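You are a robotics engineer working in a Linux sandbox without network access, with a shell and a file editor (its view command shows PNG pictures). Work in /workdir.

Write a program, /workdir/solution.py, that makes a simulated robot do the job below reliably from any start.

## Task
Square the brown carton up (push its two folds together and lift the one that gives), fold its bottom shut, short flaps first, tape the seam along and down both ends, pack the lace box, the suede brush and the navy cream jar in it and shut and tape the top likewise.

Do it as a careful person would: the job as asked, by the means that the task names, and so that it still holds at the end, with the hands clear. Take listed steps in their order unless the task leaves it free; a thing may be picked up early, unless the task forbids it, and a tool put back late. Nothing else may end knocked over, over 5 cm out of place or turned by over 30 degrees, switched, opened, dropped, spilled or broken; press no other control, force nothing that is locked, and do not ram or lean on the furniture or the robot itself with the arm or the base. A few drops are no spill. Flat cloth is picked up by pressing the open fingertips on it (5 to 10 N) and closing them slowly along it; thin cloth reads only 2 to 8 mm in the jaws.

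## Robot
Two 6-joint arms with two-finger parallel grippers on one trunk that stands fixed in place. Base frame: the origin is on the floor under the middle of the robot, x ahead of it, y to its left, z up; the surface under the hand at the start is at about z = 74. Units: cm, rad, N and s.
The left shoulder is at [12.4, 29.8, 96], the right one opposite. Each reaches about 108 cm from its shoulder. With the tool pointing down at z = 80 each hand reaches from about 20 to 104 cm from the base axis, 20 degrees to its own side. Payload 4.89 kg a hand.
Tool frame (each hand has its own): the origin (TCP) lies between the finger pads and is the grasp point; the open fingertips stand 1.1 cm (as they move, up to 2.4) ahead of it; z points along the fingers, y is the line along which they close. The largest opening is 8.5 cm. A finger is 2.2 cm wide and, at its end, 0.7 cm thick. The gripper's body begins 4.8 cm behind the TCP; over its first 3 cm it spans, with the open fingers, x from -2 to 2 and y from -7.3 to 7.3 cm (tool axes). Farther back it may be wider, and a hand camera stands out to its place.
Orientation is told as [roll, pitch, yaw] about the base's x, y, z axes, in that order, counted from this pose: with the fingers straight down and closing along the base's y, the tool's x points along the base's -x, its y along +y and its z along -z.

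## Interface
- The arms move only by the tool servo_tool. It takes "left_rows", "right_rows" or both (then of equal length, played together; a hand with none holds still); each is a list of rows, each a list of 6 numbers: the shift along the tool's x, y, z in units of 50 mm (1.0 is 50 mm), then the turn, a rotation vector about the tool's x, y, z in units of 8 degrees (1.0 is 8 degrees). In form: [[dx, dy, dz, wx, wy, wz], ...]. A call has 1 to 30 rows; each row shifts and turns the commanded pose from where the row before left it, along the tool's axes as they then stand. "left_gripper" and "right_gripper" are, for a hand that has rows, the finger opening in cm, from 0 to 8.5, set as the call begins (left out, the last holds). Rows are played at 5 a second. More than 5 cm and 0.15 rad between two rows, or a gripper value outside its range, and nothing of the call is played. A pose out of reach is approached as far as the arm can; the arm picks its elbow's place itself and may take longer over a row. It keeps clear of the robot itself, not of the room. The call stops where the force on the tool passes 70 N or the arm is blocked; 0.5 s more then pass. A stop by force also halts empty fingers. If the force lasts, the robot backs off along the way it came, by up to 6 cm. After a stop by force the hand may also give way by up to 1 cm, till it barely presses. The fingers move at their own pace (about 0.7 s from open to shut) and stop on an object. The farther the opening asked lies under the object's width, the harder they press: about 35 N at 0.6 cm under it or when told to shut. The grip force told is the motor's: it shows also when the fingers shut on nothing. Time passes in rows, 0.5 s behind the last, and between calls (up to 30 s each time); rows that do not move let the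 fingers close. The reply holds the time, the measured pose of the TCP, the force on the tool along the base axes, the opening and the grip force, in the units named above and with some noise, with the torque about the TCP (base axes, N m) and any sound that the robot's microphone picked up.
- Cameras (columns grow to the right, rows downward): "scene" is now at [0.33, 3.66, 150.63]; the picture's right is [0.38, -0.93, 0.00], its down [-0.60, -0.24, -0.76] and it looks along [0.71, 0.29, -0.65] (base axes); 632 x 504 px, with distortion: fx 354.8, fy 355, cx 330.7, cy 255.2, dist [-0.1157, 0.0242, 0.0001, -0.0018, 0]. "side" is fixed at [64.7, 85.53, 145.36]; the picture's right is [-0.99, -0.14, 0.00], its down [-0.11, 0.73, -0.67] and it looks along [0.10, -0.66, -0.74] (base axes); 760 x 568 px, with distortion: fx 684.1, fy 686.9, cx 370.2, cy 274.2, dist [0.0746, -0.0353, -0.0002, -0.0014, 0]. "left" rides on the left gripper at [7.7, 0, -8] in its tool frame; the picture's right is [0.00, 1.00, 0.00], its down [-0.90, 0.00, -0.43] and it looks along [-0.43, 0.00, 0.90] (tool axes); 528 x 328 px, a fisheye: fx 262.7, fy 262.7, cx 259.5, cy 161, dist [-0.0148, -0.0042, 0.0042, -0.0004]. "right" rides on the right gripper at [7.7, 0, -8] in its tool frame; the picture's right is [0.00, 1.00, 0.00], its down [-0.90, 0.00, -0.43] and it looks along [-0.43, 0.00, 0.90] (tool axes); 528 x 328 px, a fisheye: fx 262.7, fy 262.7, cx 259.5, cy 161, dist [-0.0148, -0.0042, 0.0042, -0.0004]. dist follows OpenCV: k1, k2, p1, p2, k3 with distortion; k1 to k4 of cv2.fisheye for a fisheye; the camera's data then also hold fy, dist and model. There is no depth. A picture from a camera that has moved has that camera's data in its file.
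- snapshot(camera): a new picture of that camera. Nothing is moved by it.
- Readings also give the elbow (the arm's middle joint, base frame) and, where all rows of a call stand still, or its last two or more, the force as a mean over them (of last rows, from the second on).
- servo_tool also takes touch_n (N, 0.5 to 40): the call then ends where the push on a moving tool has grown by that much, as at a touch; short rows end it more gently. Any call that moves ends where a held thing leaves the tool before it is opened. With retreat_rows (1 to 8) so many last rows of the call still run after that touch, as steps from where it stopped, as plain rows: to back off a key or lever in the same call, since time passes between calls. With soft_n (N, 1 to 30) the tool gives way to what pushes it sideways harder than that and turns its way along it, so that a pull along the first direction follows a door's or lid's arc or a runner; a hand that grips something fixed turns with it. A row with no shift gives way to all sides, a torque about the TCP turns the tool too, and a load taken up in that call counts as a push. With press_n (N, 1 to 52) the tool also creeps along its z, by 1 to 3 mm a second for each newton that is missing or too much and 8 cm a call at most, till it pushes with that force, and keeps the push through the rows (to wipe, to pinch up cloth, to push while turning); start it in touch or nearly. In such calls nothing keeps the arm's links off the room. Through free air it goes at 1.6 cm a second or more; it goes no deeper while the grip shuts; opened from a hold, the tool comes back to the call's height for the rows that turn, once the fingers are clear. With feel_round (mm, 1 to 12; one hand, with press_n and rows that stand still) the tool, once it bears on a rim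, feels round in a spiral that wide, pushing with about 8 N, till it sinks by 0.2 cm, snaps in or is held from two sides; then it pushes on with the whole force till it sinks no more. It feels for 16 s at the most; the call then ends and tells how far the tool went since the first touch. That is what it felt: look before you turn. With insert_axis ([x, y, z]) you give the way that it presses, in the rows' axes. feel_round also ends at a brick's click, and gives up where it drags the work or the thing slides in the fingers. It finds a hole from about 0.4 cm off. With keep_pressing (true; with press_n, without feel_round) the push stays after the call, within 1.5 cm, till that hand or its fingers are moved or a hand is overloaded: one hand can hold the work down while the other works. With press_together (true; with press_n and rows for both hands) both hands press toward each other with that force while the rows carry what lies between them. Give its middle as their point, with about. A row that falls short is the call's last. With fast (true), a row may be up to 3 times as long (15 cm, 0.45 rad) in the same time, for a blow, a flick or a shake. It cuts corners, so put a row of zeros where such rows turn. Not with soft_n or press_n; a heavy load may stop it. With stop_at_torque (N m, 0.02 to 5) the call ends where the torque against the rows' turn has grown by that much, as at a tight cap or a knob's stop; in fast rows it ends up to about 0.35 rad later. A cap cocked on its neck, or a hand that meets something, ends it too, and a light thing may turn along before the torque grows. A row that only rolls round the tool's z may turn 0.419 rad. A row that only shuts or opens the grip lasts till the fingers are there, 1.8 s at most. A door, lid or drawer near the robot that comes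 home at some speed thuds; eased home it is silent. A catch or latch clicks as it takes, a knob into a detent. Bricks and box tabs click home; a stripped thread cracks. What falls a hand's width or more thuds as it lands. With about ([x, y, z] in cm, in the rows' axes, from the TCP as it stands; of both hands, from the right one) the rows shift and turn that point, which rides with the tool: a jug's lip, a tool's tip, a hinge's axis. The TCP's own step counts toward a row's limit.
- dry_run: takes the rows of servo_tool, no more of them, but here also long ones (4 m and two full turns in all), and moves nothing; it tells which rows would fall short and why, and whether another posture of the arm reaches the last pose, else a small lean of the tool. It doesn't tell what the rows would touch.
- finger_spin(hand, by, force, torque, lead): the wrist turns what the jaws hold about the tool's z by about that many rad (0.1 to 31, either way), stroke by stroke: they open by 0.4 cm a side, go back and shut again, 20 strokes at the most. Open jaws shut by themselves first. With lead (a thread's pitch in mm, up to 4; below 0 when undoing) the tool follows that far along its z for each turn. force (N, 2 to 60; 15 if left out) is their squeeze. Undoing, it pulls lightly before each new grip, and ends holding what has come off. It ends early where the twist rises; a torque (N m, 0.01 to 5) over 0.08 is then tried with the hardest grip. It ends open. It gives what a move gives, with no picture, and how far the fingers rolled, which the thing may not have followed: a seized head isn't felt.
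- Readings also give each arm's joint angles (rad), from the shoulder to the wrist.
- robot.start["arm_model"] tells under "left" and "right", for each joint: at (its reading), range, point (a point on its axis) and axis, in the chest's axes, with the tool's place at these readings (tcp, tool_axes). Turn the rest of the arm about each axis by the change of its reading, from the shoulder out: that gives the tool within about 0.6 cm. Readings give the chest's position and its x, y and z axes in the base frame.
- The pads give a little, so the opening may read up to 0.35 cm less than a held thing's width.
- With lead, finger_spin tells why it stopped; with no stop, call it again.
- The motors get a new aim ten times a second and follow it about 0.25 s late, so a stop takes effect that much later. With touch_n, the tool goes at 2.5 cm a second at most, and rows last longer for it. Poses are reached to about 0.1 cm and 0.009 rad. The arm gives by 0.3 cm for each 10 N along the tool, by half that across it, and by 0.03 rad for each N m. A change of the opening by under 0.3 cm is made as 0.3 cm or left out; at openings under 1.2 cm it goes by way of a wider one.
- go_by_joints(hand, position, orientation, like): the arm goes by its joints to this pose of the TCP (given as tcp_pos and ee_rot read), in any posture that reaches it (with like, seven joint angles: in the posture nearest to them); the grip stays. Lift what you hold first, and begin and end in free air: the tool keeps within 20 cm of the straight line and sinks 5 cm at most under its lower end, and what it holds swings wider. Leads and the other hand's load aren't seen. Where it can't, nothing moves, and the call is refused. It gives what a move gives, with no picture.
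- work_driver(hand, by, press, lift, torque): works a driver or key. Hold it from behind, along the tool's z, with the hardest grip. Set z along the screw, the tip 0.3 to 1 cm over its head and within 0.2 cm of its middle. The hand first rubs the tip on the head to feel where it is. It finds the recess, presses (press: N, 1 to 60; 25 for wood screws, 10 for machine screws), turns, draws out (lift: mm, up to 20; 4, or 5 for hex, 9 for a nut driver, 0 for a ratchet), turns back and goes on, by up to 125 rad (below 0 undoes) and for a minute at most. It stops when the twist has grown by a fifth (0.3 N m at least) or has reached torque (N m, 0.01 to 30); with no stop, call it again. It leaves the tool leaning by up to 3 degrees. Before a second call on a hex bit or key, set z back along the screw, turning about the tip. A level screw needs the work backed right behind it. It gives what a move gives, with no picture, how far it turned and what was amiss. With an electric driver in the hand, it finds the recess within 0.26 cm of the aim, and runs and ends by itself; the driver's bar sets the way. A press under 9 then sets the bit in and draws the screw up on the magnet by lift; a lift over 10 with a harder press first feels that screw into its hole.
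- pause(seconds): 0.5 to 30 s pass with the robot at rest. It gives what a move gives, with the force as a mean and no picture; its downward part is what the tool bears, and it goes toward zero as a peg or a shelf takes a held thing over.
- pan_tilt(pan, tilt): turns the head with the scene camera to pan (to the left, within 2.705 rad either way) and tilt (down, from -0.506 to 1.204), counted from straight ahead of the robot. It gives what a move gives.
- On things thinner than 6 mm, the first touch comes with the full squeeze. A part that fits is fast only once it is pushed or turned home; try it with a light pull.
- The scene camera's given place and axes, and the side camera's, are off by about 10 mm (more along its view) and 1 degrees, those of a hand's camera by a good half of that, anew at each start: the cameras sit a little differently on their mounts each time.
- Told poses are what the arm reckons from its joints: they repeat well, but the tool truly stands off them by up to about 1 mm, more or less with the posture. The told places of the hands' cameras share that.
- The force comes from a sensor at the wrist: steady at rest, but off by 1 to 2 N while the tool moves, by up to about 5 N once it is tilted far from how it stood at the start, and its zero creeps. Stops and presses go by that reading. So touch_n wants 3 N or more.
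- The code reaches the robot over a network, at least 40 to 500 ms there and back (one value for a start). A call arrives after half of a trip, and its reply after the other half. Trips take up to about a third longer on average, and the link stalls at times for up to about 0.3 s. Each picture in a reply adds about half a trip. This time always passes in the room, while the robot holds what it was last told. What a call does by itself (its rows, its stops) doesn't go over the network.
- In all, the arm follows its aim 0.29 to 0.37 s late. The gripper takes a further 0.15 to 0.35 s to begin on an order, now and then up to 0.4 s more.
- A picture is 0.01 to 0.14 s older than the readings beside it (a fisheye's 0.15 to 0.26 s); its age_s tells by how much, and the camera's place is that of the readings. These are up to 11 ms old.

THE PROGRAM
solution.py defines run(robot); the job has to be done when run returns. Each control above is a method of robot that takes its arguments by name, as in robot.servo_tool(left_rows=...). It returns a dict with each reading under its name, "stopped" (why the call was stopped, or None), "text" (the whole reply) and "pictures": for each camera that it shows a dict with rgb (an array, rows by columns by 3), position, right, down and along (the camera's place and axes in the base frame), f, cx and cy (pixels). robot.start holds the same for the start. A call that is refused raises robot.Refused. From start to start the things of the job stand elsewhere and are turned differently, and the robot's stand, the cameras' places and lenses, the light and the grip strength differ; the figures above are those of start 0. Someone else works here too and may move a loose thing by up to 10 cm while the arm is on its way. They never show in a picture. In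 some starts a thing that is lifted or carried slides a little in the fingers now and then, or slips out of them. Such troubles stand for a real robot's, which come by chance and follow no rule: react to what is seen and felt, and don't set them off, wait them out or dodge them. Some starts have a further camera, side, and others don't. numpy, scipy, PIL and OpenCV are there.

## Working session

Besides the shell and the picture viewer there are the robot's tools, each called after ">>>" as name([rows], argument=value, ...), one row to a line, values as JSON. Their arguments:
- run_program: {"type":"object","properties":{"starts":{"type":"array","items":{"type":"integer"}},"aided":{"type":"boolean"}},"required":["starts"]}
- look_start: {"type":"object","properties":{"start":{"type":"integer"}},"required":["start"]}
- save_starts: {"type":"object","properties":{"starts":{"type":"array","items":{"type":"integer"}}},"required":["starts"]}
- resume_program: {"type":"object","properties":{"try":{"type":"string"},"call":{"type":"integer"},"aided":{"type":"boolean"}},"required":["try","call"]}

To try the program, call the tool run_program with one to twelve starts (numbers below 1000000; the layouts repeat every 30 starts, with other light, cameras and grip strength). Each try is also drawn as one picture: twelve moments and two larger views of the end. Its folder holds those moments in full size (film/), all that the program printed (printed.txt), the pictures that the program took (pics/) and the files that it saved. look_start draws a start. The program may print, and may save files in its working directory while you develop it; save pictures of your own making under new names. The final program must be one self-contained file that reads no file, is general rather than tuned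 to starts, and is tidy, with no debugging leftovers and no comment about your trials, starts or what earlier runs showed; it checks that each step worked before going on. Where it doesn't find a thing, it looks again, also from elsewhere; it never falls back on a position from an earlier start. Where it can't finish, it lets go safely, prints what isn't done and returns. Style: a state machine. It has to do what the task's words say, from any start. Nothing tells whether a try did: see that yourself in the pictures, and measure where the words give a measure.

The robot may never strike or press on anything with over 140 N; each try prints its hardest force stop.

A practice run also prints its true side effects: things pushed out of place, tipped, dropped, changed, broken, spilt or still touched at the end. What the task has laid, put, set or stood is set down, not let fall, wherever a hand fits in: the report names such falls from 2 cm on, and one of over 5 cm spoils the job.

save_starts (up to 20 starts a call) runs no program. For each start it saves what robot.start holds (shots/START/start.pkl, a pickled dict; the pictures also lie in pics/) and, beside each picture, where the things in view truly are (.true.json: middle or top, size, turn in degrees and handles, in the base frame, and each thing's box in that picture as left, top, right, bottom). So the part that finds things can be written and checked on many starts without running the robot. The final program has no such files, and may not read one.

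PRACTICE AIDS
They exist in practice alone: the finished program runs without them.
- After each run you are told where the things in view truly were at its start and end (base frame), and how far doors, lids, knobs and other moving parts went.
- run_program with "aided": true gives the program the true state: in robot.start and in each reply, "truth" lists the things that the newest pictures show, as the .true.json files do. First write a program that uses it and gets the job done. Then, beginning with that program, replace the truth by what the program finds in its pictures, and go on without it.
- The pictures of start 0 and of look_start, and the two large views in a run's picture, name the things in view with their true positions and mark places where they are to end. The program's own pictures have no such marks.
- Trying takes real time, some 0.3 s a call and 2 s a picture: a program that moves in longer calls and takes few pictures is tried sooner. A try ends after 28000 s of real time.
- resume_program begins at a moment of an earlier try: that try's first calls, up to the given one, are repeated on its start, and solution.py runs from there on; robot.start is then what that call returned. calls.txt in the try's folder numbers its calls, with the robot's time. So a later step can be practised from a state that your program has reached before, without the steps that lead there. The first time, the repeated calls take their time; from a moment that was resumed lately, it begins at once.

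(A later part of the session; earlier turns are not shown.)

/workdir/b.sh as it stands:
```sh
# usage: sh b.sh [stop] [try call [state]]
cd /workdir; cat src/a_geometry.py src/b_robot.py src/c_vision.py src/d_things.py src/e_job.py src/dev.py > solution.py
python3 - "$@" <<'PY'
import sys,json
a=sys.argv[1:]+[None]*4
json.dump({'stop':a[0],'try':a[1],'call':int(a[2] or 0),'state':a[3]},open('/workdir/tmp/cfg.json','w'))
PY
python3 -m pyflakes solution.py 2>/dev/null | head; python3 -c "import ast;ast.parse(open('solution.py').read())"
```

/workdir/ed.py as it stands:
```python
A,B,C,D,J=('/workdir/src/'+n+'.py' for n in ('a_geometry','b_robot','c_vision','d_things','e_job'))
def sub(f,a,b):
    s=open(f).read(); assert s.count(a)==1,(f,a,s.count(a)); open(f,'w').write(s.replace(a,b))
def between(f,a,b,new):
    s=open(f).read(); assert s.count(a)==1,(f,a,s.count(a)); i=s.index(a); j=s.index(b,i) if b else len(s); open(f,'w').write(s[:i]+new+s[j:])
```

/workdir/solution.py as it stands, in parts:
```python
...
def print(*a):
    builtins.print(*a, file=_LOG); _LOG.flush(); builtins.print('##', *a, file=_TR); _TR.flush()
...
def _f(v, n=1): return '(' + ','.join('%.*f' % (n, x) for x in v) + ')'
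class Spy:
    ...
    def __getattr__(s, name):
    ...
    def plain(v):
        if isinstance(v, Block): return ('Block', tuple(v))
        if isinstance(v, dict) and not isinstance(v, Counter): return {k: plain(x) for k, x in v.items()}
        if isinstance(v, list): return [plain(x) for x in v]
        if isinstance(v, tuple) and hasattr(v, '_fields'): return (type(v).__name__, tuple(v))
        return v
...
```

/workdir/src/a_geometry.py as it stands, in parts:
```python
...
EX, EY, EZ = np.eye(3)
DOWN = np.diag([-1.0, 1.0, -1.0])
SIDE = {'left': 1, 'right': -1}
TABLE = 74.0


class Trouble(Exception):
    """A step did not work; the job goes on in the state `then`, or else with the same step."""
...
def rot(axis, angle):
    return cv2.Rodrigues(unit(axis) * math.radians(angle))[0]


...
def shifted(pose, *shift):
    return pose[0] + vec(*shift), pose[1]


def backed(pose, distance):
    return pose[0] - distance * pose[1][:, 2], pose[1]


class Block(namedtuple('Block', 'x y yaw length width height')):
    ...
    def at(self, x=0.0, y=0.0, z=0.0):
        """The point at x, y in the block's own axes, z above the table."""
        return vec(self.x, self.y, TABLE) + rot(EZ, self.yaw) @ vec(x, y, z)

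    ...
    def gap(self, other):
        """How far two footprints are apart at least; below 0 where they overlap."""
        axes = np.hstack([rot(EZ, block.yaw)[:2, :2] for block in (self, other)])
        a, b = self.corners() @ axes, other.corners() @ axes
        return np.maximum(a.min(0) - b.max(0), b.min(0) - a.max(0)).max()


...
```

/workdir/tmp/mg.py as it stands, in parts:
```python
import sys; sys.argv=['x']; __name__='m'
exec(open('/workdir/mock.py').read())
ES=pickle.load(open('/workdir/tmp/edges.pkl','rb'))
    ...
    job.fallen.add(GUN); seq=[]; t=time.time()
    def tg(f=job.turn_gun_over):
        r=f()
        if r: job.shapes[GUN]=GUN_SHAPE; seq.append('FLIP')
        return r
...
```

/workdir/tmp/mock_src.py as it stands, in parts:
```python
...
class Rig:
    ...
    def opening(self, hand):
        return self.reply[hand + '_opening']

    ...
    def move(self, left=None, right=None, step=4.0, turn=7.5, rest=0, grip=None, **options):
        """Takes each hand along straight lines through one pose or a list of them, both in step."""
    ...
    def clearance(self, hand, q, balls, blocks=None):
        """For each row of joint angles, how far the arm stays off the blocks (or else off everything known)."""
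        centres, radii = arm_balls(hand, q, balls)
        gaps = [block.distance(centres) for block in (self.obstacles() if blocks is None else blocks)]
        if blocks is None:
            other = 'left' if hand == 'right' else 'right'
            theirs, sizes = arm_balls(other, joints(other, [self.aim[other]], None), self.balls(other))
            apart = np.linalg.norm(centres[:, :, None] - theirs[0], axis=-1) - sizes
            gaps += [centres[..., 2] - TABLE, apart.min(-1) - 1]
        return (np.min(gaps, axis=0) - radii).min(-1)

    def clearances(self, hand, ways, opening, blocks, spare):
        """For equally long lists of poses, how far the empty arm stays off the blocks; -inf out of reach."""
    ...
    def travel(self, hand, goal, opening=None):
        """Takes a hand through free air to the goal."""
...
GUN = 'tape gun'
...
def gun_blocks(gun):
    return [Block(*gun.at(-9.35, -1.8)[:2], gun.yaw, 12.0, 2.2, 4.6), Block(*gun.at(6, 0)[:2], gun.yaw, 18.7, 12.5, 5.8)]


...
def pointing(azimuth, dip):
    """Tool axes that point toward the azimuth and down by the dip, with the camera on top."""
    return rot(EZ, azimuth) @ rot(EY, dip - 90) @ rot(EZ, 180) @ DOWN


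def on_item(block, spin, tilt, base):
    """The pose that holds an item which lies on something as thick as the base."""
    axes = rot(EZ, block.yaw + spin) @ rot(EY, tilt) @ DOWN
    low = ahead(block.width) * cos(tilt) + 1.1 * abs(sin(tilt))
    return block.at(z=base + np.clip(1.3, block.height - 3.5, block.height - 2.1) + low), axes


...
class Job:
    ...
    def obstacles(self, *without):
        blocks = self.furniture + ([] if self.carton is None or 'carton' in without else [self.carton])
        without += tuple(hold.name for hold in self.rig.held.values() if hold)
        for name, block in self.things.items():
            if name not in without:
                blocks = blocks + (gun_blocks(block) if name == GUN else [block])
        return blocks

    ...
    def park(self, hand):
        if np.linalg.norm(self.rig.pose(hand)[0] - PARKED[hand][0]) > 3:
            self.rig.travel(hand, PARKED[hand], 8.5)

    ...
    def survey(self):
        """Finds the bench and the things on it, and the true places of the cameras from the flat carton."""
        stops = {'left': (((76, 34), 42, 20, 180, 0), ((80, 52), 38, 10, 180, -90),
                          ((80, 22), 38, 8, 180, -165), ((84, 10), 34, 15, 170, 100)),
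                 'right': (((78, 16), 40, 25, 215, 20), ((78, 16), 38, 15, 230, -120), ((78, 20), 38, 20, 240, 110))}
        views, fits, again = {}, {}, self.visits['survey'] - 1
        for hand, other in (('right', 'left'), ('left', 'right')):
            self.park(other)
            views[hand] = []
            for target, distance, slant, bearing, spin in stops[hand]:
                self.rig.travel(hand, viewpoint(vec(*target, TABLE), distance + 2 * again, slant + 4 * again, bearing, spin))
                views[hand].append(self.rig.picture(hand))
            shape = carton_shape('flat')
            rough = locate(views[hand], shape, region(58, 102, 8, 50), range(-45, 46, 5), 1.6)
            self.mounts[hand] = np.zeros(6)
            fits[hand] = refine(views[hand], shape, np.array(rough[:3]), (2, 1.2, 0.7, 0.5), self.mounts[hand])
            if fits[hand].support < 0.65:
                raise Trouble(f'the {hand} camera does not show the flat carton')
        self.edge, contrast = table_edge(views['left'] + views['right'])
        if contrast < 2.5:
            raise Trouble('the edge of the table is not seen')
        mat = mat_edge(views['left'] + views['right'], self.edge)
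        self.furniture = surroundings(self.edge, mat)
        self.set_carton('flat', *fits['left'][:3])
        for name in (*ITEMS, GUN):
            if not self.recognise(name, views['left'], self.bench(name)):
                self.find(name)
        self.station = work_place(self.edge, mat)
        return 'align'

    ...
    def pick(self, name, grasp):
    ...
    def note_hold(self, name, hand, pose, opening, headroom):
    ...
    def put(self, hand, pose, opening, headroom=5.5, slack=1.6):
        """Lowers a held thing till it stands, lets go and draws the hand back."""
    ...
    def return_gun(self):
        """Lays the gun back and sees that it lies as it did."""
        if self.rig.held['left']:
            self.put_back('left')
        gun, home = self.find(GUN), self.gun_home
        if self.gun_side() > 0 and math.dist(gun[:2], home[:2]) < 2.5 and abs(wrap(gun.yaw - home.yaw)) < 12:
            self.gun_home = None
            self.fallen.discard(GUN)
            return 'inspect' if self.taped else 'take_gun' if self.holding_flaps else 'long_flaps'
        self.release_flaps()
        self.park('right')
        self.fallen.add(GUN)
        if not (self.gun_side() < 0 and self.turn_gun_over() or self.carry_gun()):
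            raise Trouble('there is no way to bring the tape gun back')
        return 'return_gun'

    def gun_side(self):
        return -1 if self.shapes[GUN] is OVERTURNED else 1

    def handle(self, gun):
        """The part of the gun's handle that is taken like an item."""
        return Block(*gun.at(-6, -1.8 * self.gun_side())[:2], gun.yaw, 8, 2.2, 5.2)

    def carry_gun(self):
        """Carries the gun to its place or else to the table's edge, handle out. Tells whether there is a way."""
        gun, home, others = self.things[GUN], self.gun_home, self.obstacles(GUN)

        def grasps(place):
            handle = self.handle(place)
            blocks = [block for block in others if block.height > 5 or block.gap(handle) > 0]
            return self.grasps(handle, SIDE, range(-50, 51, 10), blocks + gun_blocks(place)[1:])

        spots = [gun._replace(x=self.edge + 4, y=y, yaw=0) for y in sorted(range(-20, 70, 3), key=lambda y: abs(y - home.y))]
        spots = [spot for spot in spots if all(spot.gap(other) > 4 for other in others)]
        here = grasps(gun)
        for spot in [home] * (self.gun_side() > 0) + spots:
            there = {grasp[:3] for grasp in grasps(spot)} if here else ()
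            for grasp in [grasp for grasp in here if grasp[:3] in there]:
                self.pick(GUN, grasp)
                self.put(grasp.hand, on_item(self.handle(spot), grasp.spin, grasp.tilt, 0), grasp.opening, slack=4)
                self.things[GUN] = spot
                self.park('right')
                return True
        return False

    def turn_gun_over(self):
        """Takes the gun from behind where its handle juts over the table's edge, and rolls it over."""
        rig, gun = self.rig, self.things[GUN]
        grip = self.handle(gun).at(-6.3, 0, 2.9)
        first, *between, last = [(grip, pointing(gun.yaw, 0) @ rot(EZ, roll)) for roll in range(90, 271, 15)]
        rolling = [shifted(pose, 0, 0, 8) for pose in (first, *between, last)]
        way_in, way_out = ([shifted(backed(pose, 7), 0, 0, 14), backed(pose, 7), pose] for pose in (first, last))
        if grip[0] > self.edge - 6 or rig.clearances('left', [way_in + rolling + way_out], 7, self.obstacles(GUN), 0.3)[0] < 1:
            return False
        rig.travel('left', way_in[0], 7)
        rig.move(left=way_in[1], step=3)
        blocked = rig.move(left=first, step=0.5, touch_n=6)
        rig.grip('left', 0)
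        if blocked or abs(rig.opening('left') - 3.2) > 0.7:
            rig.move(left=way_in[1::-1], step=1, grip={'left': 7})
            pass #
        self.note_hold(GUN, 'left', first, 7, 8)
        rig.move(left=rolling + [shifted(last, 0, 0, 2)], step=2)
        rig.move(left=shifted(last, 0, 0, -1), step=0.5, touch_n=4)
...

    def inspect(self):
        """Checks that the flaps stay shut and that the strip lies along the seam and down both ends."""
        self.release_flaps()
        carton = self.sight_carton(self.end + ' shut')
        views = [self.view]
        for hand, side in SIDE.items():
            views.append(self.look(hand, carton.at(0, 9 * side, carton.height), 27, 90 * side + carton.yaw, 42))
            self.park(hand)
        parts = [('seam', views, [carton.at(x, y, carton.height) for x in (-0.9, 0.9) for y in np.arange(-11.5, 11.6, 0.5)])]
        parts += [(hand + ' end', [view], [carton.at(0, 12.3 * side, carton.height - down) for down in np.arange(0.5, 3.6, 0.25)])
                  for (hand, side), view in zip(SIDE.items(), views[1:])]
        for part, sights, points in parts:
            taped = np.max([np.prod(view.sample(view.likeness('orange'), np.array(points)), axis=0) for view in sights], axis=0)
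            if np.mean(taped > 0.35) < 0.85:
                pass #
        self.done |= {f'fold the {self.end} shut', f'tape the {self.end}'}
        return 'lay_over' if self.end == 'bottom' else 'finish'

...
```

```bash
cd /workdir && cat > tmp/e53.py <<'E'
import sys; sys.path.insert(0,'/workdir')
from ed import *
between(J,"    def carry_gun(self):","    def inspect(self):",'''    def carry_gun(self):
        """Carries the gun to its place or else to the table's edge, handle out. Tells whether there is a way."""
        gun, home, others = self.things[GUN], self.gun_home, self.obstacles(GUN)
        cloth = self.furniture[2]
        others.remove(cloth)

        def grasps(place):
            return self.grasps(self.handle(place), SIDE, range(-50, 51, 10), others + gun_blocks(place)[1:])

        spots = [gun._replace(x=self.edge + 4, y=y, yaw=0) for y in range(10, -30, -2)]
        spots = [spot for spot in spots if all(spot.gap(other) > 2 for other in others)]
        here = grasps(gun)
        for spot in [home] + spots if self.gun_side() > 0 else filter(self.way_to_roll, spots):
            there = {grasp[:3] for grasp in grasps(spot)} if here else ()
            for grasp in [grasp for grasp in here if grasp[:3] in there]:
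                self.pick(GUN, grasp)
                self.put(grasp.hand, on_item(self.handle(spot), grasp.spin, grasp.tilt, 0), grasp.opening, slack=4)
                self.things[GUN] = spot
                return True
        return False

    def way_to_roll(self, gun):
        """A hand and its poses for rolling the gun over by a handle that juts over the table's edge."""
        grip, others = self.handle(gun).at(-6.3, 0, 2.9), self.obstacles(GUN)
        rolling = [(grip + 8 * EZ, pointing(gun.yaw, 0) @ rot(EZ, roll)) for roll in range(90, 271, 15)]
        way_in, way_out = ([backed(pose, 6), shifted(backed(pose, 6), 0, 0, -8), shifted(pose, 0, 0, -8)]
                           for pose in (rolling[0], rolling[-1]))
        landing = gun._replace(y=gun.y + 3.6)
        for hand in SIDE:
            if (grip[0] < self.edge - 6 and all(landing.gap(other) > 0.5 or other == self.furniture[2] for other in others)
                    and self.rig.clearances(hand, [way_in + rolling + way_out], 7, others, 0.3)[0] > 1):
                return hand, way_in, rolling, way_out[::-1], landing

    def turn_gun_over(self, hand, way_in, rolling, way_out, landing):
        rig = self.rig
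        self.park(OTHER[hand])
        rig.travel(hand, way_in[0], 7)
        rig.move(**{hand: way_in[1]}, step=3)
        blocked = rig.move(**{hand: way_in[2]}, step=0.5, touch_n=6)
        rig.grip(hand, 0)
        if blocked or abs(rig.opening(hand) - 3.2) > 0.7:
            rig.move(**{hand: way_in[1::-1]}, step=1, grip={hand: 7})
            raise Trouble('the tape gun is not in the fingers')
        self.note_hold(GUN, hand, way_in[2], 7, 8)
        rig.move(**{hand: rolling + [shifted(way_out[0], 0, 0, 2)]}, step=2)
        rig.move(**{hand: shifted(way_out[0], 0, 0, -1)}, step=0.5, touch_n=4)
        rig.held[hand], self.things[GUN] = None, landing
        rig.grip(hand, 7)
        rig.move(**{hand: way_out[1:]}, step=2)

''')
sub(J,"""        if not (self.gun_side() < 0 and self.turn_gun_over() or self.carry_gun()):
            raise Trouble('there is no way to bring the tape gun back')
""","""        way = self.gun_side() < 0 and self.way_to_roll(gun)
        if way:
            self.turn_gun_over(*way)
        elif not self.carry_gun():
            raise Trouble('there is no way to bring the tape gun back')
        self.park('right')
""")
sub(A,"SIDE = {'left': 1, 'right': -1}\n","SIDE = {'left': 1, 'right': -1}\nOTHER = {'left': 'right', 'right': 'left'}\n")
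sub(B,"            other = 'left' if hand == 'right' else 'right'\n","            other = OTHER[hand]\n")
sub(J,"        for hand, other in (('right', 'left'), ('left', 'right')):\n            self.park(other)\n","        for hand in ('right', 'left'):\n            self.park(OTHER[hand])\n")
E
python3 tmp/e53.py; sh b.sh; sed -i 's/    def tg(f=job.turn_gun_over):/    def tg(*a,f=job.turn_gun_over):/; s/        r=f()$/        r=f(*a) or 1/; s/seq.append(.FLIP.)/seq.append("FLIP"+a[0])/; s/(.tape gun.,.table.)/("tape gun","table","furn2")/' tmp/mg.py;  python3 tmp/mg.py 2>&1 | cut -c1-220
```

```text
0 58.7 (24, -16, 72, 1) ('right', 0, 0) [62.7 10.   0. ] ('left', 0, 0) [82.7 59.7 10. ] 2s
0 58.7 (24, -16, 72, -1) ('right', 0, 0) [62.7  8.   0. ] FLIPright [62.7 11.6  0. ] ('left', 0, 0) [82.7 59.7 10. ] 2s
0 58.7 (30, 28, 100, -1) ('left', 180, 0) [62.7  8.   0. ] FLIPright [62.7 11.6  0. ] ('left', 0, 0) [82.7 59.7 10. ] 4s
0 58.7 (20, 60, 180, 1) ('left', 180, 0) [82.7 59.7 10. ] 2s
0 58.7 (20, 60, -90, -1) ('left', 180, 0) [62.7  8.   0. ] FLIPright [62.7 11.6  0. ] ('left', 0, 0) [82.7 59.7 10. ] 4s
0 58.7 (10, -5, 200, 1) ('left', 180, 0) [82.7 59.7 10. ] 2s
0 58.7 (32, 5, 0, 1) ('left', 0, 0) [82.7 59.7 10. ] 2s
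      furn0 left top return_gun:1449>carry_gun:1476>pick:1124 -5.8
      furn1 left top return_gun:1449>carry_gun:1476>pick:1124 -0.3
      furn0 left top return_gun:1449>carry_gun:1477>put:1139>travel:355 -5.5
      furn1 left top return_gun:1449>carry_gun:1477>put:1139>travel:355 -0.2
0 58.7 (35, 50, -140, -1) TROUBLE there is no way to bring the tape gun back 0s
7 68.7 (24, -16, 72, 1) ('right', 0, 0) [72.7  0.   0. ] ('left', 0, 0) [92.7 58.  10. ] 1s
7 68.7 (24, -16, 72, -1) ('right', 0, 0) [72.7 -2.   0. ] FLIPleft [72.7  1.6  0. ] ('left', 0, 0) [92.7 58.  10. ] 2s
7 68.7 (30, 28, 100, -1) ('left', 180, -20) [72.7 -2.   0. ] FLIPleft [72.7  1.6  0. ] ('left', 0, 0) [92.7 58.  10. ] 5s
7 68.7 (20, 60, 180, 1) ('left', 180, 0) [92.7 58.  10. ] 2s
7 68.7 (20, 60, -90, -1) ('left', 180, 0) [72.7 -2.   0. ] FLIPleft [72.7  1.6  0. ] ('left', 0, 0) [92.7 58.  10. ] 3s
7 68.7 (10, -5, 200, 1) ('left', 180, 0) [92.7 58.  10. ] 2s
7 68.7 (32, 5, 0, 1) TROUBLE there is no way to bring the tape gun back 0s
7 68.7 (35, 50, -140, -1) TROUBLE there is no way to bring the tape gun back 0s
8 63.7 (24, -16, 72, 1) ('right', 0, 0) [67.7  6.   0. ] ('left', 0, 0) [87.7 58.  10. ] 1s
8 63.7 (24, -16, 72, -1) ('right', 0, 0) [67.7  4.   0. ] FLIPright [67.7  7.6  0. ] ('left', 0, 0) [87.7 58.  10. ] 2s
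8 63.7 (30, 28, 100, -1) ('left', 180, 0) TROUBLE the left hand finds no clear way to [62.  6. 84.] 3s
8 63.7 (20, 60, 180, 1) ('left', 180, 0) [87.7 58.  10. ] 2s
8 63.7 (20, 60, -90, -1) ('left', 180, 0) [67.7  4.   0. ] FLIPright [67.7  7.6  0. ] ('left', 0, 0) [87.7 58.  10. ] 3s
8 63.7 (10, -5, 200, 1) ('left', 180, 0) [87.7 58.  10. ] 1s
8 63.7 (32, 5, 0, 1) ('left', 0, -10) [87.7 58.  10. ] 2s
      furn0 left top return_gun:1449>carry_gun:1476>pick:1124 -5.8
      furn0 left top return_gun:1449>carry_gun:1477>put:1139>travel:355 -5.6
8 63.7 (35, 50, -140, -1) TROUBLE there is no way to bring the tape gun back 0s
```

```bash
cd /workdir && cat > tmp/x_drop.py <<'E'

# ---- practice: lets the gun fall at chosen rows of its way
_work = work
def work(job, state):
    spy = job.rig.robot; plain = Spy.__getattr__(spy, 'servo_tool')
    seed = int(abs(spy.start['left_tcp_pos'][0] * 100 + spy.start['right_tcp_pos'][1] * 1000)) + SEED
    rng = np.random.default_rng(seed); st = dict(left=DROPS, rows=None, at=0)
    def servo(**kw):
        hold = job.rig.held['left']
        if not (hold and hold.pose is None and st['left']):
            st['rows'] = None; return plain(**kw)
        if st['rows'] is None: st['rows'], st['at'] = 0, (ROWS[DROPS - st['left']] if ROWS else int(rng.integers(*SPAN)))
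        n = len(kw.get('left_rows', []))
        if st['rows'] + n < st['at']:
            st['rows'] += n; return plain(**kw)
        k = max(1, st['at'] - st['rows']); st['left'] -= 1
        plain(left_rows=kw['left_rows'][:k]); plain(left_rows=[[0] * 6] * 8, left_gripper=4.0)
        rep = dict(plain(left_rows=[[0] * 6] * 8, left_gripper=0.0))
        r = spy.snapshot(camera='scene'); tr = r.get('truth') or []
        if isinstance(tr, dict): tr = tr.get('things', tr)
        cv2.imwrite('drop_%d.png' % spy.n, np.asarray(r['pictures']['scene']['rgb'])[..., ::-1])
        print('DROP', spy.n, 'row', st['at'], _f(rep['left_tcp_pos']), 'o', rep['left_opening'], [(t['centre'], t['yaw'], t.get('tilt')) for t in tr if 'gun' in t['name']])
        rep['stopped'] = 'stopped in row 1 (left hand): the held thing left the tool'
        return rep
    spy.servo_tool = servo
    def found(name, f=job.find):
        b = f(name)
        if name == GUN and GUN in job.fallen: print('   gun', _f(b[:3]), job.gun_side())
        return b
    job.find = found
    for s in ('return_gun', 'take_gun', 'long_flaps'):
        def fresh(f=getattr(job, s), s=s):
            if s == 'long_flaps': job.visits['return_gun'] = 0
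            return f()
        setattr(job, s, fresh)
    _work(job, state)
E
sh b.sh lay_over; (echo "SEED, DROPS, ROWS, SPAN = 0, 4, None, (14, 100)"; cat tmp/x_drop.py; echo "MOST_TROUBLES = 5") >> solution.py
```

```text
(no output)
```

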